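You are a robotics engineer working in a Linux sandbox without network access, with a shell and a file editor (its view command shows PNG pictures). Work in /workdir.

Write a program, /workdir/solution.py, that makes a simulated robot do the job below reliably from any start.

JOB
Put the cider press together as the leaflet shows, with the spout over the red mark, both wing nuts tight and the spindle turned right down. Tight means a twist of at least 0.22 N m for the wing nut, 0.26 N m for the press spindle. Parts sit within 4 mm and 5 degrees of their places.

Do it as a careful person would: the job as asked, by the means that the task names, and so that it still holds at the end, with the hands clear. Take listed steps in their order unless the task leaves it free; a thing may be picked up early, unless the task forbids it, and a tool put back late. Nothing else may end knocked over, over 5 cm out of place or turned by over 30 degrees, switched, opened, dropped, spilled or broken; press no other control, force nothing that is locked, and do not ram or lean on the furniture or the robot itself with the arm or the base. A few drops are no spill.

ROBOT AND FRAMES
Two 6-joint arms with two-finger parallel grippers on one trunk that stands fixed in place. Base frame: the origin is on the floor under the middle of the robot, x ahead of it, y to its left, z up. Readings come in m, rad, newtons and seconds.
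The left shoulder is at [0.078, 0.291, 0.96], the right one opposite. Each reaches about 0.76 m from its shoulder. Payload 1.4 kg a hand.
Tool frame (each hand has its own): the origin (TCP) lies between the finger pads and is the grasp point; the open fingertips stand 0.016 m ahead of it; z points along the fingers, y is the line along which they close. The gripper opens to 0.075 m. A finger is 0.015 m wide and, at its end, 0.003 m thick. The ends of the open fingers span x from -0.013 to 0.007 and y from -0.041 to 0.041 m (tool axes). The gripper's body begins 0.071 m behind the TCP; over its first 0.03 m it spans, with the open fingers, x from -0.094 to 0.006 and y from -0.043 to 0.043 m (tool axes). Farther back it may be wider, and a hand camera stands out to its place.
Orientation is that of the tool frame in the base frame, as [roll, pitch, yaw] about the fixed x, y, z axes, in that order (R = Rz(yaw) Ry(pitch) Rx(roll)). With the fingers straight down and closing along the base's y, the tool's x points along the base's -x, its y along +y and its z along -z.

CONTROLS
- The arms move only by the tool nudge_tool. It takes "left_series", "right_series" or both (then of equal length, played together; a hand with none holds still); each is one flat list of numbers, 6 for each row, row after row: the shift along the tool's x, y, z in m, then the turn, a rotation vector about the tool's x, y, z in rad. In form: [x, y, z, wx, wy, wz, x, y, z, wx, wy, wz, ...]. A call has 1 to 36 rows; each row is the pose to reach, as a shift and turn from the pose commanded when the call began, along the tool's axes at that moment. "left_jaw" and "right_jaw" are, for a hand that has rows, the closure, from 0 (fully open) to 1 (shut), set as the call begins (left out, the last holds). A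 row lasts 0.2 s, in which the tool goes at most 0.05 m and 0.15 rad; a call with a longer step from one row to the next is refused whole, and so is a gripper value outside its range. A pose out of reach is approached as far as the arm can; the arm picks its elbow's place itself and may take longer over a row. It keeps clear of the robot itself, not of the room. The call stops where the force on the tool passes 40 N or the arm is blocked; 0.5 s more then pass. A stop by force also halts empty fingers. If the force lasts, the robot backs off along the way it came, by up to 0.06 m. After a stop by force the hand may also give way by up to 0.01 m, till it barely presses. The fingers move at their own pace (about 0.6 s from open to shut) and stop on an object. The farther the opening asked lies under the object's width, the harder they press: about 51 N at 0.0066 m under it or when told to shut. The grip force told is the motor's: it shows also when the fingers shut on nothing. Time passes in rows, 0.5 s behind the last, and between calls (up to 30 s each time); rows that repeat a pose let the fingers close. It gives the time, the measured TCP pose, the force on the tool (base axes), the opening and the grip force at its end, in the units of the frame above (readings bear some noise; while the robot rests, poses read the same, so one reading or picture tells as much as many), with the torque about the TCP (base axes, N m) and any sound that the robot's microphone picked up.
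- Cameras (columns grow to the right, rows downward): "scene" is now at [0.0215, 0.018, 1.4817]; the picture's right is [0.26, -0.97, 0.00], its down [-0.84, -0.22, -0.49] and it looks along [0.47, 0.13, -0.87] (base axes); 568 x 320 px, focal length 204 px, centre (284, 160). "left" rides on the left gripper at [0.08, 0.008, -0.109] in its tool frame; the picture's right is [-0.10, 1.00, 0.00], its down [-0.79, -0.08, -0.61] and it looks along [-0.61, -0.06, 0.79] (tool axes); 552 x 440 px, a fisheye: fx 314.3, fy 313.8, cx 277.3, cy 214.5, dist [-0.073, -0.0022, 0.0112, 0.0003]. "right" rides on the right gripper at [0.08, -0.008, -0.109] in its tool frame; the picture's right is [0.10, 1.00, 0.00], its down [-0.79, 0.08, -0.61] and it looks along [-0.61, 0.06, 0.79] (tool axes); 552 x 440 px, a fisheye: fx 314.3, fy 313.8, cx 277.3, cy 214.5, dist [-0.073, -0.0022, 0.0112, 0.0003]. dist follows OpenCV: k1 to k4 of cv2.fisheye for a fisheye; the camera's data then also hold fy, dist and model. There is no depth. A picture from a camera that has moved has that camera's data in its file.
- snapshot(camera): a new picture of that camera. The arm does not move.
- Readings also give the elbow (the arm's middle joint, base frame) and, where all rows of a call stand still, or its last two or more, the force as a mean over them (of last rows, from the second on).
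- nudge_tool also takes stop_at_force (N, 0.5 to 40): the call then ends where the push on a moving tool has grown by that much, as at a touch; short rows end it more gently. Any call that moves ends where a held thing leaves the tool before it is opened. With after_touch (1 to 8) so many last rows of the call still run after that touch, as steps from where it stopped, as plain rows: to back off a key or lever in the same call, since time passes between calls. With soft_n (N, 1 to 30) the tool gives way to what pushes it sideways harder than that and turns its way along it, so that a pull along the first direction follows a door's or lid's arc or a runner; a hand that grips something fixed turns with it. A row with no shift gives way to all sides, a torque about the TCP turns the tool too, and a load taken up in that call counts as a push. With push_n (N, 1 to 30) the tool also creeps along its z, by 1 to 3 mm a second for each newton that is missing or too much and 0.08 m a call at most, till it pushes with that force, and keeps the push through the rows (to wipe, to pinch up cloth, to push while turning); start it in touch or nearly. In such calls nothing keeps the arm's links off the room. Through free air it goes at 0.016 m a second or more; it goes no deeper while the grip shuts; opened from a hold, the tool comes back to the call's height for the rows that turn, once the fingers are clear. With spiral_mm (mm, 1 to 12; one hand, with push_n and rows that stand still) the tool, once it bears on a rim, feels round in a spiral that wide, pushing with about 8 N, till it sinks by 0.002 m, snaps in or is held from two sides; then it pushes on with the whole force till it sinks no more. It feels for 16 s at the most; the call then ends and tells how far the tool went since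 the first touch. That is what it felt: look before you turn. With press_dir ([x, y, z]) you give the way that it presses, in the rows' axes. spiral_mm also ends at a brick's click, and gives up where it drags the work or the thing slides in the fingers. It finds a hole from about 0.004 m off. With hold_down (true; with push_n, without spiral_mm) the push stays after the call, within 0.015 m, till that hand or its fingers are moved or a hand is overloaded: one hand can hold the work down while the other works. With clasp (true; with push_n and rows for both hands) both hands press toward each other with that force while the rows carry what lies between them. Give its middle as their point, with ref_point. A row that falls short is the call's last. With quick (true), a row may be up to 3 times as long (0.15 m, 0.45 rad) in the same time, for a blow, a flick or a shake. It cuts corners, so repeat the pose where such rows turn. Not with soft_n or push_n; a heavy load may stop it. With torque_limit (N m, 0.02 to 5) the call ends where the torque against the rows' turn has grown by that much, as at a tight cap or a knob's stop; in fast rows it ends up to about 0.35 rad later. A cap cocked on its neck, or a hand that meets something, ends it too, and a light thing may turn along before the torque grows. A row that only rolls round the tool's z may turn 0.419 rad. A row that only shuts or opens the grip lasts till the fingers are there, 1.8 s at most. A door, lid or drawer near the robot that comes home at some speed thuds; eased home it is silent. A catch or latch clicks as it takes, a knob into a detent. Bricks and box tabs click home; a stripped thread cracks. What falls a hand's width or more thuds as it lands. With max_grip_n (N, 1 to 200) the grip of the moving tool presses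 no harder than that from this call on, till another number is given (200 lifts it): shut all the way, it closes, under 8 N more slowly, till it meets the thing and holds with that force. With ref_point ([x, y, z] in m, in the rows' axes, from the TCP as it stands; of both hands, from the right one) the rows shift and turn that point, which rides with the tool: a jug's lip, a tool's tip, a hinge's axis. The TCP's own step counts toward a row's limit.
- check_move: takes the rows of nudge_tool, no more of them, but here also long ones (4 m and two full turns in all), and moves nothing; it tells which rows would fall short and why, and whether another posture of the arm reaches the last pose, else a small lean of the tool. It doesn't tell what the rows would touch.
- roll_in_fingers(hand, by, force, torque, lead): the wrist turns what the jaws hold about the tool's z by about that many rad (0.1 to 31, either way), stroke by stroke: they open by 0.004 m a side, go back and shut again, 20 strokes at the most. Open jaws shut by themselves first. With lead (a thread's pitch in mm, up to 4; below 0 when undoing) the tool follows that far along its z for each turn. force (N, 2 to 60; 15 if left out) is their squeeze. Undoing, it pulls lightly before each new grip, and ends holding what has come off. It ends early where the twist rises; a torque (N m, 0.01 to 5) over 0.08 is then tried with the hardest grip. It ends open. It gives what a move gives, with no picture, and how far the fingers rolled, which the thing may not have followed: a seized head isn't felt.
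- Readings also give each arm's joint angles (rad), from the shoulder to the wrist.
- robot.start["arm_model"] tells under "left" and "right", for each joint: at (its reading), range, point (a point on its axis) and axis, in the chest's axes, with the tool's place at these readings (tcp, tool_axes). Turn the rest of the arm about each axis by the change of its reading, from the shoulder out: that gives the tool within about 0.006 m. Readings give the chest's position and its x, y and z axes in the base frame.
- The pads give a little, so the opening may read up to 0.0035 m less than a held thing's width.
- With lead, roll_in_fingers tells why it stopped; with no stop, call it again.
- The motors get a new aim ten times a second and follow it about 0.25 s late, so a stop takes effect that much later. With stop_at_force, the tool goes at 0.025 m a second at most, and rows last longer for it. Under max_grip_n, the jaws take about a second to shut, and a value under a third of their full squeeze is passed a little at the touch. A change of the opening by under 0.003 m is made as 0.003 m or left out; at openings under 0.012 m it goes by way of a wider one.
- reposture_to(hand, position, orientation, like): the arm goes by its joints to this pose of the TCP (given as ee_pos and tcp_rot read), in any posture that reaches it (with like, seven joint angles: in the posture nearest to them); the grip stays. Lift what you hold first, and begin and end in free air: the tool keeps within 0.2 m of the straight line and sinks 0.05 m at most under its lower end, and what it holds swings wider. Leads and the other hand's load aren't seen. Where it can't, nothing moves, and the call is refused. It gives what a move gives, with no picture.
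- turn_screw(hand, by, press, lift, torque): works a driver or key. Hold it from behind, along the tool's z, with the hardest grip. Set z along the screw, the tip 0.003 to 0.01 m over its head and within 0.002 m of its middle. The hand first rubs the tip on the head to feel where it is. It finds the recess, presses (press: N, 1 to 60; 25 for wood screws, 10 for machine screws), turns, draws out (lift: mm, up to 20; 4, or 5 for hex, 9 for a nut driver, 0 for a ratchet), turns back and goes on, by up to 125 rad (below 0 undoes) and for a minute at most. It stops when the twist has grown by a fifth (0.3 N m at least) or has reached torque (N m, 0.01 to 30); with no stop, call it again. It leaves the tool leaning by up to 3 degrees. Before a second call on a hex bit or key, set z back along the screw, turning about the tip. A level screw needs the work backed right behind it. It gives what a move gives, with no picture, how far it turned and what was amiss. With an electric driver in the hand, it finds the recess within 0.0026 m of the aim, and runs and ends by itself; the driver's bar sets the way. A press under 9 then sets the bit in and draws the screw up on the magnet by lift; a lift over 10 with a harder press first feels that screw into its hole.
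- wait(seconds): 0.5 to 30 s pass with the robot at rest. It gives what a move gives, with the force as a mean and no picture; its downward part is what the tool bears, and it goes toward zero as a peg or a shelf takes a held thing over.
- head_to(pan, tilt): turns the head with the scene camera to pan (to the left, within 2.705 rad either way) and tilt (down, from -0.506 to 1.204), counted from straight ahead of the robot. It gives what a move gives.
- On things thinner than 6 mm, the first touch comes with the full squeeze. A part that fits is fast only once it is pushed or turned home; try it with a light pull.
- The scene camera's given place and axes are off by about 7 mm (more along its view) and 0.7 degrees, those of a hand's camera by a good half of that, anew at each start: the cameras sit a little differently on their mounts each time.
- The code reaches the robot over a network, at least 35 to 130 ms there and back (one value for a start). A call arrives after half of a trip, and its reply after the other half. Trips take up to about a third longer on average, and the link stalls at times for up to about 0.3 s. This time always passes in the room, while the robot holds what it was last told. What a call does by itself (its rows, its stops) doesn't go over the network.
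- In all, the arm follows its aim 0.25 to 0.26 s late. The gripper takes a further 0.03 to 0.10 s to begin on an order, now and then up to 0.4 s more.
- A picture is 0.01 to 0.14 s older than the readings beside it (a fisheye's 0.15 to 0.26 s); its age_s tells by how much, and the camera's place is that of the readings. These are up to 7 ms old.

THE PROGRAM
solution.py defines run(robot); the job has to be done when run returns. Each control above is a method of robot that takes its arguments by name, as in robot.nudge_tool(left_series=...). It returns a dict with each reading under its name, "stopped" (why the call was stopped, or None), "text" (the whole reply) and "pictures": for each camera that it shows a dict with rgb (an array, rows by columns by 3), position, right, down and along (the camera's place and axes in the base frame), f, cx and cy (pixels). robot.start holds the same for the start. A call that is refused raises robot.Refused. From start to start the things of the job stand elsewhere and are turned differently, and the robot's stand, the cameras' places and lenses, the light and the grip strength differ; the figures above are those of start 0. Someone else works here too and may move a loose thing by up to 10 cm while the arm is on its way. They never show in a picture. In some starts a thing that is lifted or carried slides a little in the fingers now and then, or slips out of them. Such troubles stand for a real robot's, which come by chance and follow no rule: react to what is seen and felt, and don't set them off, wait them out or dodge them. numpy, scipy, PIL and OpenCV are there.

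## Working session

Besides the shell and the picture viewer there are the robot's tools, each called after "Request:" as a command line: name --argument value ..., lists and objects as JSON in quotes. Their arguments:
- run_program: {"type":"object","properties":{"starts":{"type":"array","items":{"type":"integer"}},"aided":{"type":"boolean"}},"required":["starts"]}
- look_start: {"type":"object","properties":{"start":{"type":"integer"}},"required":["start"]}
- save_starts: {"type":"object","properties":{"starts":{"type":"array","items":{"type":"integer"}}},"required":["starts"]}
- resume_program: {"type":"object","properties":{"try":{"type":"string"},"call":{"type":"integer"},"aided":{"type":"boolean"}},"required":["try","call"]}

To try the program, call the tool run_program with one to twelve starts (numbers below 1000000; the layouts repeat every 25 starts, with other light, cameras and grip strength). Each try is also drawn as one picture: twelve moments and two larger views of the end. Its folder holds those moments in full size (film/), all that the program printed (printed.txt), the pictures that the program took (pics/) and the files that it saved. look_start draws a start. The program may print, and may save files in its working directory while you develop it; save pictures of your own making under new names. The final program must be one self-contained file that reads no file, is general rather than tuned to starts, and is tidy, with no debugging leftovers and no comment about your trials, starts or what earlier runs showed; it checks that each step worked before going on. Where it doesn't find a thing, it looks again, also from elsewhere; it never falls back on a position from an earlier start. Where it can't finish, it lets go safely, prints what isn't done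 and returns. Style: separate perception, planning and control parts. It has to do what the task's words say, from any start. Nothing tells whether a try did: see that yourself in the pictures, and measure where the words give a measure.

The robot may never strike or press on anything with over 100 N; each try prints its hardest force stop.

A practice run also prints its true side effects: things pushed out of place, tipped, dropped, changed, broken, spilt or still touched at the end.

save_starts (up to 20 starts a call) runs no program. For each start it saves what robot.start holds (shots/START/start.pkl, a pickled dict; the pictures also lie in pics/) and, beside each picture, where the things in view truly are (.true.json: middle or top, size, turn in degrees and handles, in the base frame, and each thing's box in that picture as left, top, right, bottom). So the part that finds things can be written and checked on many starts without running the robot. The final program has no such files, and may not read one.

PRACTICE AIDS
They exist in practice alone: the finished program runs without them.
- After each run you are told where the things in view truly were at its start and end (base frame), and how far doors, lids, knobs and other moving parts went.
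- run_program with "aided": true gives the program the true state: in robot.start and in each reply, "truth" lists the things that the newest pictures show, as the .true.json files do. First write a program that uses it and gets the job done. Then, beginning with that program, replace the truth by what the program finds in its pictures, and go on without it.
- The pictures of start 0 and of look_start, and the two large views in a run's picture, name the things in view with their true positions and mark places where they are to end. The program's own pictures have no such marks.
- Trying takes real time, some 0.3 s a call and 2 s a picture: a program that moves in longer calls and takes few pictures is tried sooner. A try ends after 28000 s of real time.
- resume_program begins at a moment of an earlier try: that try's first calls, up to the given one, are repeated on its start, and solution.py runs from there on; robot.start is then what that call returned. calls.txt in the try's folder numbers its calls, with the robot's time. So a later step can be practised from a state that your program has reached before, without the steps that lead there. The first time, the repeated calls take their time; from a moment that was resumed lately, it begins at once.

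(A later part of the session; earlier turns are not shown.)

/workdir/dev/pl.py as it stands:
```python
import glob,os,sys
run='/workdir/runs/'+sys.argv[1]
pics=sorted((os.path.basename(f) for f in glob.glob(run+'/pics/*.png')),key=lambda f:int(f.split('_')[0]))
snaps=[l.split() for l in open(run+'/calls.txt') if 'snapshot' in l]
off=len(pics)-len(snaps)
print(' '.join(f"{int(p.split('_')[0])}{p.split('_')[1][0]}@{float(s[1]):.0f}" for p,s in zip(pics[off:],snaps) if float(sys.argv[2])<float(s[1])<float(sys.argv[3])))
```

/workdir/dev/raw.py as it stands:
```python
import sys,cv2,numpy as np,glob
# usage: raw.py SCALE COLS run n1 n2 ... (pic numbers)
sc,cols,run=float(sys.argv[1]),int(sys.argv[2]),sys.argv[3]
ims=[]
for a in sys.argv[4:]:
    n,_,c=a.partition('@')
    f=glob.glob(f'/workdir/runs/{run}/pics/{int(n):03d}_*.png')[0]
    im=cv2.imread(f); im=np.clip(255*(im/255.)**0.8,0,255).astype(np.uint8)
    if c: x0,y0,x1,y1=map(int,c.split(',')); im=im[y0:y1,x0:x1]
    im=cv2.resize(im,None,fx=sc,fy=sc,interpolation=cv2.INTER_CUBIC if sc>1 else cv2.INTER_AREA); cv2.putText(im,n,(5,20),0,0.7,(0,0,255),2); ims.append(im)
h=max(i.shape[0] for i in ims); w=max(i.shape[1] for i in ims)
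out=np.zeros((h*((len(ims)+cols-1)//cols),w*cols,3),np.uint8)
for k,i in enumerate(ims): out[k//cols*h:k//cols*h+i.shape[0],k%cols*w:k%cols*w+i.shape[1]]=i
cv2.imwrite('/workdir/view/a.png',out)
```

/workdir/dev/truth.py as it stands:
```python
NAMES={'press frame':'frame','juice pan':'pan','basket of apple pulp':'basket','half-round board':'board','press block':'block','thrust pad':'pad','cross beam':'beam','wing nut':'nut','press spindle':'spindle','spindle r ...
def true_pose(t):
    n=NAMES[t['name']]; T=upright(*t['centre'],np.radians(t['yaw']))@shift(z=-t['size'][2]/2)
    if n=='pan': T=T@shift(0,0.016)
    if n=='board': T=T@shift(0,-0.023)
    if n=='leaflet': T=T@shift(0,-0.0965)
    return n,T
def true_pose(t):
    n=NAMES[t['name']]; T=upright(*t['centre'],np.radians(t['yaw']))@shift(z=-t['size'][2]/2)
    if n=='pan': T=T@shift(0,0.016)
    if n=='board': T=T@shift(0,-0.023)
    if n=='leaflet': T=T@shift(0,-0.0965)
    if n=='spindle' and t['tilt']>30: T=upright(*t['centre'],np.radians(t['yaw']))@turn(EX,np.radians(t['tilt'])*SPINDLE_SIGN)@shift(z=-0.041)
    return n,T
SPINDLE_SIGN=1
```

Request:
run_program --starts '[272,276,278,281,283,284,285,289,290,295]'

```text
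start 272: the program ran to its end; ended at 2222 s after 629 calls; force stops 0; side effects: none; picture: runs/040_start272/film.png
truly, at the start (base frame, m): press frame middle [0.46, 0.16, 0.844], turned -91.0 degrees; juice pan middle [0.438, 0.423, 0.752], turned -82.0 degrees; basket of apple pulp middle [0.645, 0.261, 0.785], turned 30.0 degrees; half-round board middle [0.583, -0.309, 0.756], turned -56.0 degrees; half-round board middle [0.635, -0.163, 0.756], turned 1.0 degrees; press block middle [0.299, 0.034, 0.751], turned -67.0 degrees; thrust pad middle [0.336, -0.348, 0.751], turned -118.0 degrees; cross beam middle [0.471, -0.062, 0.749], turned 12.0 degrees; wing nut middle [0.374, -0.213, 0.75], turned -161.0 degrees; wing nut middle [0.379, -0.16, 0.75], turned -123.0 degrees; press spindle middle [0.641, 0.122, 0.751], turned 99.0 degrees
truly, at the end (base frame, m): press frame middle [0.46, 0.16, 0.844], turned -92.0 degrees; juice pan middle [0.442, 0.16, 0.778], turned -92.0 degrees; basket of apple pulp middle [0.459, 0.158, 0.815], turned 26.0 degrees; half-round board middle [0.483, 0.157, 0.858], turned -92.0 degrees; half-round board middle [0.436, 0.157, 0.858], turned 89.0 degrees; press block middle [0.299, 0.034, 0.751], turned -67.0 degrees; thrust pad middle [0.336, -0.348, 0.751], turned -118.0 degrees; cross beam middle [0.471, -0.062, 0.749], turned 12.0 degrees; wing nut middle [0.374, -0.213, 0.75], turned -161.0 degrees; wing nut middle [0.379, -0.16, 0.75], turned -123.0 degrees; press spindle middle [0.641, 0.122, 0.751], turned 99.0 degrees
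Trying again: the left hand met something.
Trying again: the board isn't where it should be.
Trying again: the board isn't where it should be.
Trying again: the board isn't where it should be.
Trying again: not found: board.
Trying again: not found: board.
Trying again: not found: board.
Trying again: not found: board.
Trying again: not found: board.
Giving up: the board didn't get into its place. Not done: board, block, pad, beam, nut, nut, spindle.

start 276: the program ran to its end; ended at 1488 s after 775 calls; force stops 0; side effects: none; picture: runs/040_start276/film.png
truly, at the start (base frame, m): press frame middle [0.4, 0.233, 0.844], turned -88.0 degrees; juice pan middle [0.351, 0.551, 0.752], turned 26.0 degrees; basket of apple pulp middle [0.593, 0.341, 0.785], turned 11.0 degrees; half-round board middle [0.243, 0.014, 0.756], turned -16.0 degrees; half-round board middle [0.28, -0.145, 0.756], turned -128.0 degrees; press block middle [0.43, -0.074, 0.751], turned -56.0 degrees; thrust pad middle [0.459, -0.157, 0.751], turned 153.0 degrees; cross beam middle [0.44, 0.012, 0.749], turned 3.0 degrees; wing nut middle [0.283, -0.292, 0.75], turned -16.0 degrees; wing nut middle [0.521, -0.135, 0.75], turned -60.0 degrees; press spindle middle [0.639, -0.005, 0.752], turned -119.0 degrees
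truly, at the end (base frame, m): press frame middle [0.4, 0.232, 0.844], turned -89.0 degrees; juice pan middle [0.384, 0.23, 0.778], turned -89.0 degrees; basket of apple pulp middle [0.4, 0.231, 0.815], turned 25.0 degrees; half-round board middle [0.375, 0.231, 0.858], turned 91.0 degrees; half-round board middle [0.422, 0.233, 0.858], turned -88.0 degrees; press block middle [0.397, 0.233, 0.885], turned 90.0 degrees; thrust pad middle [0.397, 0.232, 0.901], turned -159.0 degrees; cross beam middle [0.399, 0.232, 0.931], turned 91.0 degrees; wing nut middle [0.452, -0.113, 0.748], turned -119.0 degrees; wing nut middle [0.402, 0.13, 0.957], turned -67.0 degrees; press spindle middle [0.639, -0.005, 0.752], turned -119.0 degrees
Trying again: the nut isn't where it should be.
Trying again: the nut isn't where it should be.
Trying again: the nut isn't where it should be.
Trying again: the fingers didn't get the nut.
Trying again: the fingers didn't get the nut.
Trying again: the fingers didn't get the nut.
Trying again: the nut isn't where it should be.
Giving up: the nut didn't get into its place. Not done: nut, nut, spindle.

start 278: the program ran to its end; ended at 1492 s after 719 calls; force stops 0; side effects: none; picture: runs/040_start278/film.png
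truly, at the start (base frame, m): press frame middle [0.404, 0.216, 0.844], turned 85.0 degrees; juice pan middle [0.445, 0.586, 0.752], turned 155.0 degrees; basket of apple pulp middle [0.61, 0.364, 0.785], turned -138.0 degrees; half-round board middle [0.376, -0.088, 0.756], turned 162.0 degrees; half-round board middle [0.532, -0.127, 0.756], turned -85.0 degrees; press block middle [0.622, -0.12, 0.751], turned -3.0 degrees; thrust pad middle [0.296, -0.203, 0.751], turned -98.0 degrees; cross beam middle [0.372, -0.002, 0.749], turned -2.0 degrees; wing nut middle [0.289, -0.071, 0.75], turned -58.0 degrees; wing nut middle [0.384, -0.188, 0.75], turned -177.0 degrees; press spindle middle [0.626, 0.11, 0.751], turned 176.0 degrees; spindle rest middle [0.558, 0.115, 0.757], turned -90.0 degrees
truly, at the end (base frame, m): press frame middle [0.404, 0.216, 0.844], turned 85.0 degrees; juice pan middle [0.421, 0.214, 0.778], turned 84.0 degrees; basket of apple pulp middle [0.404, 0.217, 0.815], turned -170.0 degrees; half-round board middle [0.428, 0.216, 0.858], turned -96.0 degrees; half-round board middle [0.38, 0.217, 0.858], turned 85.0 degrees; press block middle [0.404, 0.215, 0.885], turned 86.0 degrees; thrust pad middle [0.403, 0.214, 0.901], turned -99.0 degrees; cross beam middle [0.405, 0.215, 0.931], turned 85.0 degrees; wing nut middle [0.395, 0.114, 0.95], turned 84.0 degrees; wing nut middle [0.414, 0.317, 0.95], turned -66.0 degrees; press spindle middle [0.405, 0.215, 0.954], turned -24.0 degrees
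The press is put together, and both nuts and the spindle are tight.

start 281: the program ran to its end; ended at 1636 s after 811 calls; force stops 0; side effects: none; picture: runs/040_start281/film.png
truly, at the start (base frame, m): press frame middle [0.391, 0.208, 0.844], turned 84.0 degrees; juice pan middle [0.384, 0.537, 0.752], turned -162.0 degrees; basket of apple pulp middle [0.654, 0.39, 0.785], turned -25.0 degrees; half-round board middle [0.29, -0.163, 0.756], turned -64.0 degrees; half-round board middle [0.503, -0.045, 0.756], turned 10.0 degrees; press block middle [0.395, -0.226, 0.751], turned -45.0 degrees; thrust pad middle [0.487, -0.196, 0.751], turned -28.0 degrees; cross beam middle [0.394, 0.032, 0.749], turned 1.0 degrees; wing nut middle [0.578, -0.269, 0.75], turned 32.0 degrees; wing nut middle [0.386, -0.066, 0.75], turned -171.0 degrees; press spindle middle [0.606, 0.22, 0.781], turned -96.0 degrees; spindle rest middle [0.6, 0.147, 0.757], turned -69.0 degrees
truly, at the end (base frame, m): press frame middle [0.391, 0.208, 0.844], turned 84.0 degrees; juice pan middle [0.405, 0.206, 0.778], turned 84.0 degrees; basket of apple pulp middle [0.391, 0.208, 0.815], turned -61.0 degrees; half-round board middle [0.367, 0.21, 0.858], turned 84.0 degrees; half-round board middle [0.415, 0.206, 0.858], turned -97.0 degrees; press block middle [0.391, 0.207, 0.885], turned -97.0 degrees; thrust pad middle [0.39, 0.207, 0.901], turned -17.0 degrees; cross beam middle [0.39, 0.208, 0.931], turned 84.0 degrees; wing nut middle [0.381, 0.107, 0.95], turned 136.0 degrees; wing nut middle [0.402, 0.31, 0.95], turned -96.0 degrees; press spindle middle [0.39, 0.208, 0.954], turned -61.0 degrees
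Trying again: the spindle isn't where it should be.
The press is put together, and both nuts and the spindle are tight.

start 283: the program ran to its end; ended at 1551 s after 780 calls; force stops 0; side effects: none; picture: runs/040_start283/film.png
truly, at the start (base frame, m): press frame middle [0.374, 0.202, 0.844], turned -99.0 degrees; juice pan middle [0.322, 0.472, 0.752], turned 105.0 degrees; basket of apple pulp middle [0.548, 0.482, 0.785], turned 59.0 degrees; half-round board middle [0.262, -0.13, 0.756], turned -50.0 degrees; half-round board middle [0.559, -0.231, 0.756], turned -105.0 degrees; press block middle [0.391, -0.094, 0.751], turned 112.0 degrees; thrust pad middle [0.479, -0.129, 0.751], turned 23.0 degrees; cross beam middle [0.433, 0.023, 0.749], turned -2.0 degrees; wing nut middle [0.357, -0.27, 0.75], turned -152.0 degrees; wing nut middle [0.488, -0.2, 0.75], turned -121.0 degrees; press spindle middle [0.608, 0.009, 0.751], turned -113.0 degrees; spindle rest middle [0.558, 0.115, 0.757], turned -90.0 degrees
truly, at the end (base frame, m): press frame middle [0.374, 0.202, 0.844], turned -99.0 degrees; juice pan middle [0.358, 0.204, 0.778], turned -99.0 degrees; basket of apple pulp middle [0.374, 0.201, 0.815], turned -7.0 degrees; half-round board middle [0.397, 0.199, 0.858], turned -100.0 degrees; half-round board middle [0.349, 0.205, 0.858], turned 79.0 degrees; press block middle [0.374, 0.203, 0.885], turned 83.0 degrees; thrust pad middle [0.374, 0.202, 0.901], turned 32.0 degrees; cross beam middle [0.373, 0.202, 0.931], turned 81.0 degrees; wing nut middle [0.358, 0.101, 0.95], turned -22.0 degrees; wing nut middle [0.39, 0.302, 0.95], turned 79.0 degrees; press spindle middle [0.373, 0.202, 0.954],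 turned -40.0 degrees
The press is put together, and both nuts and the spindle are tight.

start 284: the program ran to its end; ended at 1517 s after 714 calls; force stops 0; side effects: none; picture: runs/040_start284/film.png
truly, at the start (base frame, m): press frame middle [0.386, 0.227, 0.844], turned -86.0 degrees; juice pan middle [0.404, 0.579, 0.752], turned -143.0 degrees; basket of apple pulp middle [0.639, 0.429, 0.785], turned -125.0 degrees; half-round board middle [0.27, -0.171, 0.756], turned -107.0 degrees; half-round board middle [0.432, -0.1, 0.756], turned -167.0 degrees; press block middle [0.589, -0.065, 0.751], turned -178.0 degrees; thrust pad middle [0.247, -0.006, 0.751], turned -142.0 degrees; cross beam middle [0.416, 0.007, 0.749], turned 4.0 degrees; wing nut middle [0.477, -0.267, 0.75], turned 103.0 degrees; wing nut middle [0.329, -0.081, 0.75], turned -110.0 degrees; press spindle middle [0.596, 0.034, 0.751], turned 78.0 degrees; spindle rest middle [0.558, 0.115, 0.757], turned -90.0 degrees
truly, at the end (base frame, m): press frame middle [0.386, 0.227, 0.844], turned -86.0 degrees; juice pan middle [0.371, 0.226, 0.778], turned -87.0 degrees; basket of apple pulp middle [0.385, 0.227, 0.815], turned -105.0 degrees; half-round board middle [0.409, 0.229, 0.858], turned -87.0 degrees; half-round board middle [0.362, 0.224, 0.858], turned 94.0 degrees; press block middle [0.386, 0.23, 0.885], turned -84.0 degrees; thrust pad middle [0.386, 0.229, 0.901], turned -144.0 degrees; cross beam middle [0.385, 0.228, 0.931], turned 94.0 degrees; wing nut middle [0.392, 0.126, 0.95], turned 169.0 degrees; wing nut middle [0.379, 0.329, 0.95], turned -86.0 degrees; press spindle middle [0.385, 0.228, 0.954], turned -26.0 degrees
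The press is put together, and both nuts and the spindle are tight.

start 285: the program ran to its end; ended at 1612 s after 822 calls; force stops 0; side effects: none; picture: runs/040_start285/film.png
truly, at the start (base frame, m): press frame middle [0.455, 0.195, 0.844], turned -90.0 degrees; juice pan middle [0.419, 0.463, 0.752], turned 119.0 degrees; basket of apple pulp middle [0.663, 0.314, 0.785], turned -61.0 degrees; half-round board middle [0.319, -0.073, 0.756], turned -149.0 degrees; half-round board middle [0.308, 0.091, 0.756], turned -113.0 degrees; press block middle [0.471, -0.086, 0.751], turned -106.0 degrees; thrust pad middle [0.481, -0.268, 0.751], turned -72.0 degrees; cross beam middle [0.554, 0.033, 0.749], turned 177.0 degrees; wing nut middle [0.332, -0.24, 0.75], turned 76.0 degrees; wing nut middle [0.527, -0.161, 0.75], turned -57.0 degrees; press spindle middle [0.655, -0.05, 0.751], turned 97.0 degrees; spindle rest middle [0.608, 0.115, 0.757], turned -90.0 degrees
truly, at the end (base frame, m): press frame middle [0.455, 0.195, 0.844], turned -90.0 degrees; juice pan middle [0.439, 0.195, 0.778], turned -90.0 degrees; basket of apple pulp middle [0.454, 0.193, 0.815], turned -50.0 degrees; half-round board middle [0.429, 0.193, 0.858], turned 89.0 degrees; half-round board middle [0.478, 0.194, 0.858], turned -90.0 degrees; press block middle [0.454, 0.195, 0.885], turned -88.0 degrees; thrust pad middle [0.455, 0.195, 0.901], turned -102.0 degrees; cross beam middle [0.455, 0.195, 0.931], turned 90.0 degrees; wing nut middle [0.455, 0.093, 0.95], turned 11.0 degrees; wing nut middle [0.455, 0.297, 0.95], turned -59.0 degrees; press spindle middle [0.455, 0.195, 0.954], turned -38.0 degrees
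Trying again: the block isn't where it should be.
The press is put together, and both nuts and the spindle are tight.

start 289: the program ran to its end; ended at 3156 s after 2293 calls; force stops 0; side effects: none; picture: runs/040_start289/film.png
truly, at the start (base frame, m): press frame middle [0.327, 0.153, 0.844], turned 4.0 degrees; juice pan middle [0.416, 0.515, 0.752], turned -47.0 degrees; basket of apple pulp middle [0.542, 0.27, 0.785], turned -1.0 degrees; half-round board middle [0.193, -0.206, 0.756], turned 16.0 degrees; half-round board middle [0.46, -0.258, 0.756], turned 157.0 degrees; press block middle [0.504, -0.042, 0.751], turned 88.0 degrees; thrust pad middle [0.307, 0.02, 0.751], turned 170.0 degrees; cross beam middle [0.292, -0.084, 0.749], turned 2.0 degrees; wing nut middle [0.308, -0.139, 0.75], turned 25.0 degrees; wing nut middle [0.421, -0.144, 0.75], turned 22.0 degrees; press spindle middle [0.535, 0.036, 0.781], turned -2.0 degrees; spindle rest middle [0.525, 0.091, 0.757], turned -76.0 degrees
truly, at the end (base frame, m): press frame middle [0.327, 0.153, 0.844], turned 4.0 degrees; juice pan middle [0.331, 0.137, 0.778], turned 4.0 degrees; basket of apple pulp middle [0.331, 0.155, 0.815], turned -2.0 degrees; half-round board middle [0.499, -0.201, 0.756], turned 6.0 degrees; half-round board middle [0.331, 0.138, 0.858], turned 172.0 degrees; press block middle [0.504, -0.042, 0.751], turned 88.0 degrees; thrust pad middle [0.307, 0.02, 0.751], turned 170.0 degrees; cross beam middle [0.292, -0.084, 0.749], turned 2.0 degrees; wing nut middle [0.308, -0.139, 0.75], turned 25.0 degrees; wing nut middle [0.421, -0.144, 0.75], turned 22.0 degrees; press spindle middle [0.535, 0.036, 0.781], turned -2.0 degrees
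Trying again: the board slipped out of the fingers.
Giving up: the board didn't get into its place. Not done: board, block, pad, beam, nut, nut, spindle.

start 290: the program ran to its end; ended at 1748 s after 902 calls; force stops 0; side effects: none; picture: runs/040_start290/film.png
truly, at the start (base frame, m): press frame middle [0.465, 0.189, 0.844], turned -92.0 degrees; juice pan middle [0.359, 0.472, 0.752], turned 77.0 degrees; basket of apple pulp middle [0.556, 0.434, 0.785], turned -7.0 degrees; half-round board middle [0.324, -0.085, 0.756], turned 129.0 degrees; half-round board middle [0.449, -0.076, 0.756], turned -142.0 degrees; press block middle [0.554, -0.205, 0.751], turned -93.0 degrees; thrust pad middle [0.557, -0.095, 0.751], turned -169.0 degrees; cross beam middle [0.485, 0.017, 0.749], turned 0.0 degrees; wing nut middle [0.401, -0.228, 0.75], turned -25.0 degrees; wing nut middle [0.47, -0.211, 0.75], turned -113.0 degrees; press spindle middle [0.65, 0.274, 0.751], turned 56.0 degrees; spindle rest middle [0.608, 0.115, 0.757], turned -90.0 degrees
truly, at the end (base frame, m): press frame middle [0.465, 0.188, 0.844], turned -92.0 degrees; juice pan middle [0.45, 0.189, 0.778], turned -92.0 degrees; basket of apple pulp middle [0.464, 0.189, 0.815], turned -60.0 degrees; half-round board middle [0.44, 0.188, 0.858], turned 91.0 degrees; half-round board middle [0.489, 0.189, 0.858], turned -91.0 degrees; press block middle [0.464, 0.189, 0.885], turned 89.0 degrees; thrust pad middle [0.463, 0.189, 0.901], turned -133.0 degrees; cross beam middle [0.466, 0.188, 0.931], turned -92.0 degrees; wing nut middle [0.461, 0.086, 0.95], turned -16.0 degrees; wing nut middle [0.468, 0.29, 0.95], turned -93.0 degrees; press spindle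 middle [0.466, 0.188, 0.954], turned -28.0 degrees
Trying again: a pose is out of the left arm's reach.
The press is put together, and both nuts and the spindle are tight.

start 295: the program ran to its end; ended at 1312 s after 641 calls; force stops 0; side effects: none; picture: runs/040_start295/film.png
truly, at the start (base frame, m): press frame middle [0.355, 0.245, 0.844], turned -90.0 degrees; juice pan middle [0.396, 0.541, 0.752], turned -30.0 degrees; basket of apple pulp middle [0.61, 0.366, 0.785], turned -35.0 degrees; half-round board middle [0.457, -0.047, 0.756], turned -44.0 degrees; half-round board middle [0.431, -0.162, 0.756], turned 103.0 degrees; press block middle [0.322, 0.02, 0.751], turned 35.0 degrees; thrust pad middle [0.281, -0.069, 0.751], turned -18.0 degrees; cross beam middle [0.211, 0.139, 0.749], turned 100.0 degrees; wing nut middle [0.19, -0.069, 0.75], turned 50.0 degrees; wing nut middle [0.339, -0.083, 0.75], turned -112.0 degrees; press spindle middle [0.513, 0.174, 0.751], turned -109.0 degrees; spindle rest middle [0.513, 0.108, 0.757], turned -105.0 degrees
truly, at the end (base frame, m): press frame middle [0.355, 0.245, 0.844], turned -90.0 degrees; juice pan middle [0.34, 0.244, 0.778], turned -90.0 degrees; basket of apple pulp middle [0.355, 0.245, 0.815], turned -62.0 degrees; half-round board middle [0.38, 0.245, 0.858], turned -91.0 degrees; half-round board middle [0.331, 0.244, 0.858], turned 89.0 degrees; press block middle [0.353, 0.247, 0.885], turned 91.0 degrees; thrust pad middle [0.354, 0.246, 0.901], turned -15.0 degrees; cross beam middle [0.355, 0.244, 0.931], turned -90.0 degrees; wing nut middle [0.355, 0.347, 0.95], turned 13.0 degrees; wing nut middle [0.355, 0.143, 0.95], turned -91.0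 degrees; press spindle middle [0.355, 0.244, 0.954], turned -51.0 degrees
The press is put together, and both nuts and the spindle are tight.
```

```bash
cd /workdir
python3 dev/pl.py 040_start272 150 620; echo;  python3 dev/pl.py 040_start289 100 700
```

```text
60l@153 63l@161 66l@165 71l@170 75l@200 80l@207 84l@213 89l@218 94l@244 100l@252 103l@260 105l@263 108l@267 113l@273 118l@319 120l@321 122l@324 127l@327 130l@330 134l@334 137l@336 141l@340 147l@346 149l@354 153l@359 159l@365 161l@371 165l@375 167l@378 169l@380 171l@382 177l@388 179l@392 182l@395 187l@401 189l@402 194l@407 198l@410 202l@414 204l@416 207l@419 212l@424 215l@428 218l@431 223l@437 225l@439 229l@443 231l@444 233l@446 237l@450 243l@456 246r@467 249r@471 255r@478 257r@484 261r@490 263r@491 267r@495 269r@496 273r@501 276r@503 279r@506 284r@512 287l@526 290l@529 296l@537 298l@538 302l@543 304l@545 306l@547 309l@550 314l@556 318r@568 321r@572 328r@580 330r@584 336r@591 340l@603 344l@608 350l@616

49l@101 53l@106 56l@108 58l@111 63l@115 68l@120 71l@127 74l@131 80l@138 83l@151 86l@155 88l@157 90l@159 96l@165 100r@175 104r@180 109r@186 111r@192 116r@199 118r@201 121r@204 127r@210 129r@216 132r@219 138r@226 140r@230 147r@239 149r@242 153r@246 159r@254 162r@262 166r@267 169r@269 171r@272 173r@274 176r@276 180r@281 182r@283 184r@286 186r@290 189r@292 193r@296 197r@300 201r@305 206r@308 210r@312 212r@314 214r@317 216r@319 219r@322 222r@324 224r@327 226r@330 228r@333 230r@335 234r@340 239r@343 242r@347 244r@349 246r@352 248r@354 252r@359 257r@362 261r@366 265r@370 267r@372 269r@374 271r@377 275r@388 281r@397 283r@400 286r@405 291r@410 293r@417 297r@424 301r@428 306r@432 310r@437 314r@442 316r@445 318r@448 320r@451 325r@456 329r@459 331r@461 333r@463 335r@466 337r@468 341r@472 343r@475 346r@478 348r@480 351r@484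 355r@488 357r@490 359r@493 361r@496 364r@500 367r@502 370r@505 372r@508 374r@510 378r@514 380r@517 382r@520 384r@528 391r@536 393r@540 397r@545 402r@553 409r@567 411r@574 413r@580 416r@584 421r@590 423r@598 427r@604 431r@607 435r@611 439r@615 443r@619 446r@622 448r@625 450r@627 453r@630 455r@633 457r@636 459r@638 463r@642 465r@644 467r@647 469r@649 471r@652 475r@655 477r@657 479r@660 481r@662 483r@665 485r@667 487r@669 489r@672 491r@674 493r@676 497r@681 501r@685 503r@687 505r@690 508r@698
```

```bash
cd /workdir && python dev/raw.py 0.75 6 040_start272 $(for n in 149 153 159 161 165 167 169 171 177 179 182 187 189 194 198 202 204 207 212 215 218 223 225 229 231 233 237 243; do echo $n@90,20,460,340; done)
```

```text
(no output)
```

View /workdir/view/a.png

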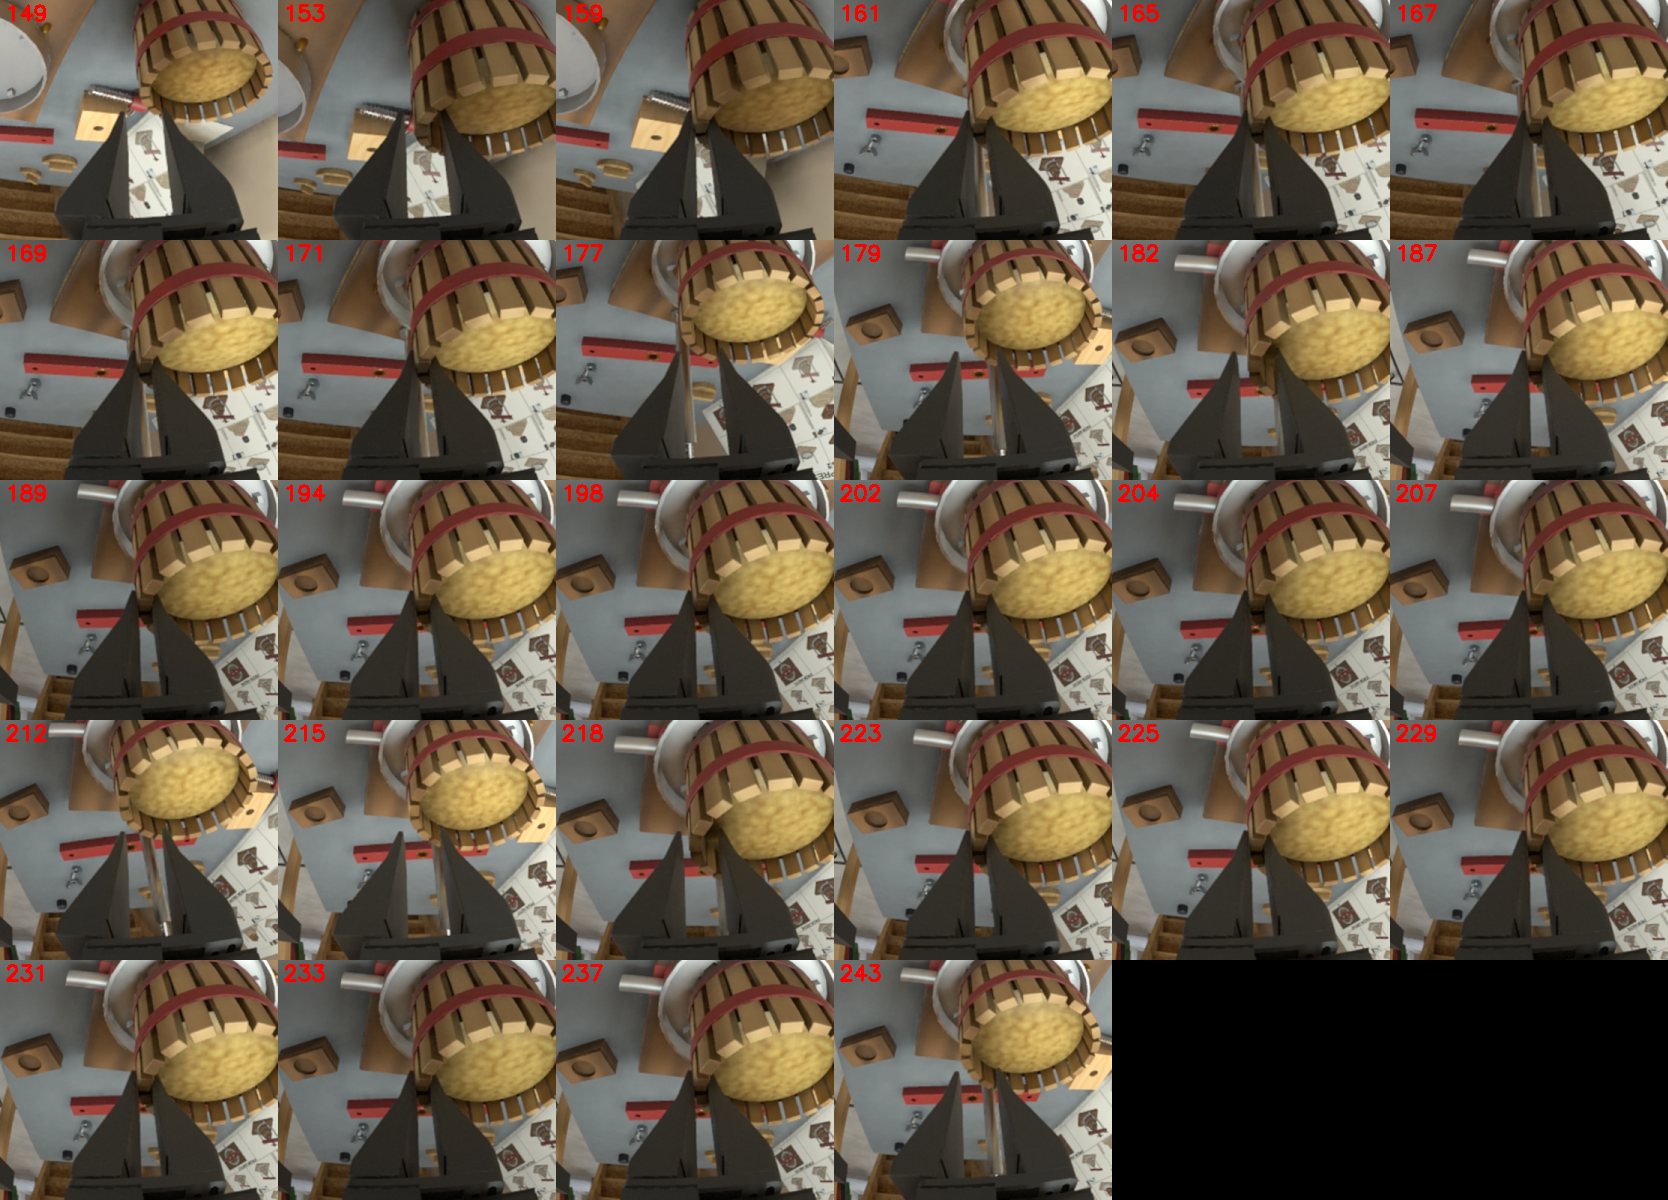

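```bash
cd /workdir && python3 dev/pl.py 040_start272 520 900; cat dev/hooks.py; cat dev/full.py
```

```text
287l@526 290l@529 296l@537 298l@538 302l@543 304l@545 306l@547 309l@550 314l@556 318r@568 321r@572 328r@580 330r@584 336r@591 340l@603 344l@608 350l@616 352l@624 354l@627 357l@628 361l@632 363l@633 365l@635 367l@637 371l@642 375l@647 379l@650 383l@654 387l@659 393l@665 395l@672 397l@676 399l@679 401l@686 403l@692 407l@701 409l@710 411l@715 413l@721 415l@728 419r@740 421r@752 423r@767 426r@781 428r@798 430r@815 434l@832 436l@848 438l@854 440l@869 444r@888


# ---- dev hooks: logging, overlays, state dumps
import pickle, os, time, traceback
np.set_printoptions(precision=1, suppress=True, linewidth=200)
exec(open('/workdir/dev/truth.py').read())
LOGF = open('log.txt', 'w', buffering=1)
_print = print
def log(*a): _print(*a, file=LOGF)
def print(*a):
    log('PRINT', *a)
    if not str(a[0]).startswith('Trying'): _print(str(a[0])[:150])
T0 = time.time()
def overlay(pic, items, scale=2):
    im = np.clip(255 * (pic.rgb[:, :, ::-1] / 255.) ** 0.75, 0, 255).astype(np.uint8)
    im = cv2.resize(im, None, fx=scale, fy=scale, interpolation=cv2.INTER_CUBIC)
    for i, (shape, M) in enumerate(items):
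        o = Outline(pic, shape, M, items[:i] + items[i + 1:])
        if not len(o): continue
        px, n, off, w = o.match(M, 1.5)
        for p, ww in zip((px + 0.5) * scale - 0.5, w):
            u, v = int(round(p[0])), int(round(p[1]))
            im[max(v - 1, 0):v + 1, max(u - 1, 0):u + 1] = (0, 255, 0) if ww > 0.3 else (255, 0, 255)
    return im
SEEN = {}
class Spy:
    def __init__(s, robot, n=0): s.r = robot; s.start = robot.start; s.Refused = robot.Refused; s.n = n; s.truth = None; s.t = 0; s.verbose = False
    def __getattr__(s, name):
        def call(**k):
            r = getattr(s.r, name)(**k); s.n += 1; s.t = r.get('time', s.t)
            if name == 'snapshot': s.truth = r.get('truth'); s.last = r; SEEN.update({(t['name'], tuple(np.round(t['centre'], 2))): t for t in s.truth or [] if t['name'] in NAMES})
            side = 'left' if 'left_series' in k or k.get('hand') == 'left' else 'right'
            if name in ('nudge_tool', 'roll_in_fingers'):
                rows = np.array(k.get(side + '_series', [0] * 6)).reshape(-1, 6)
                o = {a.replace(side + '_', ''): (round(b, 2) if isinstance(b, float) else b) for a, b in k.items() if 'series' not in a and a != 'press_dir'}
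                extra = [l for l in r['text'].split('\n') if not l.startswith(('left', 'right', 'time', 'chest', 'head'))]
                log(f"#{s.n} {s.t:.0f}s {side[0]} n{len(rows)}", rows[-1, :3] * 1e3, rows[-1, 3:] / DEG, o or '', 'F', np.array(r[side + '_force']).round().astype(int), 'M', r[side + '_moment'], 'w', round(r[side + '_gripper_width'] * 1e3, 1), (r['stopped'] or '')[:60], r.get('sound') or '', [e[:80] for e in extra if not e.startswith('stopped')] or '')
            if s.verbose and name != 'snapshot': log('   TEXT', r['text'][:0], {k: v for k, v in r.items() if not k.startswith(('left_', 'right_', 'chest', 'head', 'time', 'text', 'pictures', 'truth')) and v})
            return r
        return call
os.makedirs('ov', exist_ok=True); os.makedirs('state', exist_ok=True)
SPY = None
def dump_world(W): return dict(faults={s: a.faults for s, a in W.arms.items()}, mounts=W.mounts, joints=W.joints, openings=W.openings, head=W.head_fault, cov=W.covariance.astype(np.float64), bodies=[{k: v for k, v in vars(b).items() if k != 'shape'} for b in W.bodies])
def load_world(W, d):
    for s, a in W.arms.items(): a.faults = d['faults'][s]
    W.mounts, W.joints, W.openings, W.head_fault, W.covariance = d['mounts'], d['joints'], d['openings'], d['head'], np.pad(d['cov'], (0, len(W.covariance) - len(d['cov'])))
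    for b, v in zip(W.bodies, d['bodies']): vars(b).update(v)
_observe = World.observe
def observe(W, name, picture, doubted=()):
    only = doubted
    before = {b: W.place_of(b) for b in W.known()}; t = time.process_time()
    pickle.dump((dump_world(W), name, [W.bodies.index(b) for b in only or []]), open(f'state/{SPY.n:03d}.pkl', 'wb'))
    _observe(W, name, picture, only)
    log(f'  see#{SPY.n}', ' '.join(f"{b.kind[:3]}{'*' * bool(b.hand)}{b.support:.2f}" + (f"({gap(before[b], W.place_of(b))[0] * 1e3:.1f}mm,{gap(before[b], W.place_of(b))[1] / DEG:.1f})" if b.hand or gap(before[b], W.place_of(b))[0] > 0.001 else '') for b in W.known() if b.support is not None), f'{time.process_time() - t:.1f}s')
    cv2.imwrite(f'ov/{SPY.n:03d}.jpg', overlay(picture, [(b.shape, M) for b, (M, _) in W.expected(name, picture).items()])[:700], [cv2.IMWRITE_JPEG_QUALITY, 88])
World.observe = observe
def truth_report(W, kinds):
    tr = SPY.truth or []
    for t in tr:
        if NAMES.get(t['name']) in kinds and t['tilt'] < 30:
            n, T = true_pose(t); b = min(W.all(n), key=lambda b: gap(W.place_of(b), T)[0]); F = [true_pose(u)[1] for u in tr if u['name'] == 'press frame'] or [W['frame'].pose]
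            log('  TRUE', n, 'in frame', (inv(F[0]) @ T)[:3, 3] * 1e3, round(yaw_of(inv(F[0]) @ T) / DEG), 'tilt', t['tilt'], 'est', (inv(W['frame'].pose) @ W.place_of(b))[:3, 3] * 1e3, round(yaw_of(inv(W['frame'].pose) @ W.place_of(b)) / DEG))
def save(A, tag):
    pickle.dump((dump_world(A.world), {s: {k: v.usable if k == 'field' else v for k, v in vars(h).items() if k in ('aim', 'reading', 'nominal_mount', 'opening', 'force', 'moment', 'field')} for s, h in A.hands.items()}, A.world.ground, SPY.n, getattr(A, 'extra', None)), open(f'state/{tag}.pkl', 'wb'))
    log('== saved', tag, 'call', SPY.n)
def restore(robot, path):
    global SPY
    w, hands, table, n, extra = pickle.load(open(path, 'rb'))
    SPY = Spy(robot, n); SPY.start = pickle.load(open('/workdir/shots/0/start.pkl', 'rb'))
    A = Assembly(SPY); load_world(A.world, w); A.world.ground = table; A.extra = extra
    for s, h in A.hands.items():
        h.field.usable = hands[s].pop('field', h.field.usable); vars(h).update(hands[s])
    return A
def begin(robot):
    global SPY
    SPY = Spy(robot)
    return Assembly(SPY)
def rel(A, b):
    T = inv(A.world['frame'].pose) @ A.world.place_of(b); return f"{(T[:3, 3] * 1e3).round(1)} yaw {yaw_of(T) / DEG:.0f} tilt {tilt_of(T) / DEG:.1f}"
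def true_rel(A, b):
    tr = [true_pose(t) for t in SPY.truth or [] if t['name'] in NAMES]; F = [T for n, T in tr if n == 'frame'] or [A.world['frame'].pose]
    mine = [T for n, T in tr if n == b.kind]
    if not mine or b.pose is None: return ''
    T = inv(F[0]) @ min(mine, key=lambda T: gap(T, A.world.place_of(b))[0]); return f"TRUE {(T[:3, 3] * 1e3).round().astype(int)} yaw {yaw_of(T) / DEG:.0f} tilt {tilt_of(T) / DEG:.0f}"
def traced(cls, name, show):
    f = getattr(cls, name)
    def g(s, *a, **k):
        t = time.process_time()
        try: r = f(s, *a, **k)
        except Trouble as e: log(f'!! {name}: {e}'); raise
        text = show(s, r, *a)
        if text: log(f'> {name}', text, f'({time.process_time() - t:.0f}s)' if cls is not Assembly and time.process_time() - t > 1.5 else '')
        return r
    setattr(cls, name, g)
def gtext(side, g, T=np.eye(4)): return f'{side[0]} w{g.width * 1e3:.0f} lean {180 - tilt_of(T @ g.pose) / DEG:.0f}'
traced(Planner, 'transfer', lambda s, r, b, *a: b.kind + ' ' + (gtext(r.side, r.grasp, b.pose) + f' final {r.final}' if r else 'NONE'))
traced(Planner, 'righting', lambda s, r, b: f'{b.kind} from {tilt_of(b.pose) / DEG:.0f} ' + (gtext(r.side, r.grasp, b.pose) + f' to {tilt_of(r.goal) / DEG:.0f}' if r else 'NONE'))
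traced(Planner, 'stroke', lambda s, r, b, *a: gtext(r[0], r[1]) + f' run {r[2] / DEG:.0f}')
traced(Route, 'find', lambda s, r: '')
traced(Assembly, 'line_up', lambda s, r, h, b, *a: rel(s, b))
traced(Assembly, 'enters', lambda s, r, h, b, *a: f'{r} ' + rel(s, b))
traced(Assembly, 'let_go', lambda s, r, h, b, *a: f'{b.kind} ' + rel(s, b) + ' ' + true_rel(s, b))
traced(Assembly, 'see_screw', lambda s, r, h, b, *a: rel(s, b) + ' ' + true_rel(s, b))
traced(Assembly, 'twist', lambda s, r, h, b, *a: f'{r[0] / DEG:.0f} of {a[0] / DEG:.0f} limit {a[2]} firm {r[1]}')
traced(Assembly, 'keep_at', lambda s, r, task, b, *a: (save(s, f'fit{s.world.bodies.index(b)}'), f'{b.kind} done at {SPY.t:.0f}s real {time.time() - T0:.0f} cpu {time.process_time():.0f}')[1] if task == s.fit else '')
def htext(r, b):
    if not r: return b.kind + ' NONE'
    D = r.way[-1]; m = apply(b.pose, b.shape.middle)
    return b.kind + ' ' + gtext(r.side, r.grasp, b.pose) + f" c{r.grasp.cost:.1f} {'hop' if r.way[1, 2, 3] > 0.01 else 'drag'} {(apply(D, m) - m) * 1e3} {yaw_of(D) / DEG:.1f}"
traced(Planner, 'haul', lambda s, r, b, *a: htext(r, b))
traced(Planner, 'handle', lambda s, r, b: b.kind + ' ' + (gtext(r[0], r[1], b.pose) if r else 'NONE'))
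traced(Assembly, 'shift_home', lambda s, r, h, b, m: '')
traced(Assembly, 'inspect', lambda s, r, b: f'{b.kind} ' + rel(s, b) + ' ' + true_rel(s, b))
traced(Assembly, 'straighten', lambda s, r, l, b: f'{b.kind} {r} ' + rel(s, b) + ' ' + true_rel(s, b))
traced(Assembly, 'centred', lambda s, r, h, b, *a: f'{r} ' + rel(s, b))
traced(Planner, 'hemmed', lambda s, r, *a: 'yes' if r else '')
traced(Planner, 'barred', lambda s, r, b: b.kind if r else '')
traced(Assembly, 'haul', lambda s, r, b, h: f'{b.kind} ' + rel(s, b) + ' ' + true_rel(s, b))
traced(Assembly, 'screw_down', lambda s, r, b: f'{r}')
def codes(W): return ''.join('.' if b.pose is None else b.kind[0].upper() if b.sure else b.kind[0] for b in W.bodies[:-1])
traced(Finder, 'search', lambda s, r, n, p: f'#{SPY.n} {n} {codes(s.world)} {(p.pose[:3, 3] * 100).round().astype(int)}')
traced(Assembly, 'survey', lambda s, r, *a: (save(s, f'survey{SPY.n}'), f'done at {SPY.t:.0f}s real {time.time() - T0:.0f} cpu {time.process_time():.0f}')[1])
def restore_at(robot, run, saved, n):
    """resume at call n - 1, where n is a snapshot's number; the commanded pose is taken to be the reading"""
    A = restore(robot, f'/workdir/runs/{run}/state/{saved}.pkl'); SPY.n = n - 1
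    d, name, _ = pickle.load(open(f'/workdir/runs/{run}/state/{n:03d}.pkl', 'rb')); load_world(A.world, d); A.busy = name
    for h in A.hands.values(): h._read(robot.start); h.aim = h.reading
    return A


def run(robot):
    try: begin(robot).build()
    except Exception: log(traceback.format_exc()); print(traceback.format_exc()[-150:])
    import resource; log('rss', resource.getrusage(0).ru_maxrss // 1024)
```

```bash
cd /workdir && python dev/raw.py 0.6 5 040_start272 $(for n in 350 352 354 357 361 363 365 367 371 375 379 383 387 393 395 397 399 401 403 407 409 411 413 415 419; do echo $n@0,0,552,380; done)
```

```text
(no output)
```

View /workdir/view/a.png

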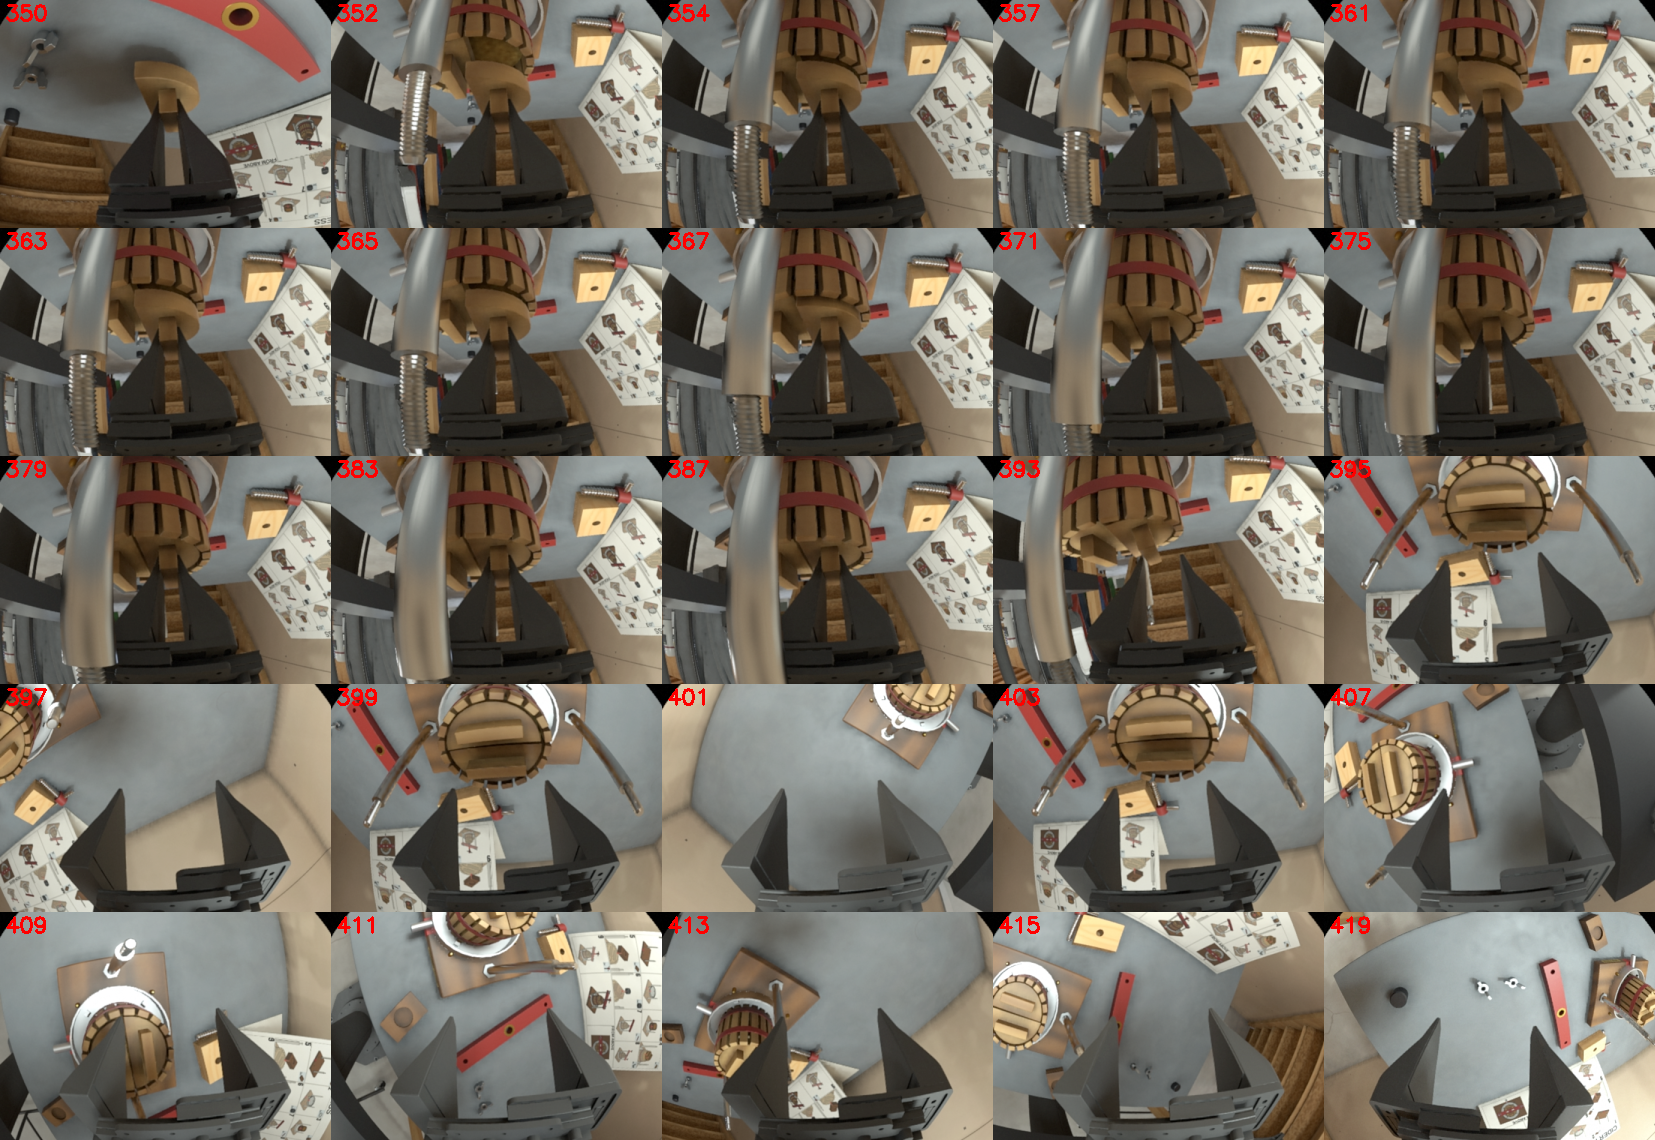

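```bash
cd /workdir && python dev/raw.py 0.6 5 040_start289 $(for n in 96 100 109 111 116 121 127 129 138 140 147 149 153 159 162 166 173 176 184 189 193 197 201 206 210 214 219 224 230 234; do echo $n@0,0,552,380; done)
```

```text
(no output)
```

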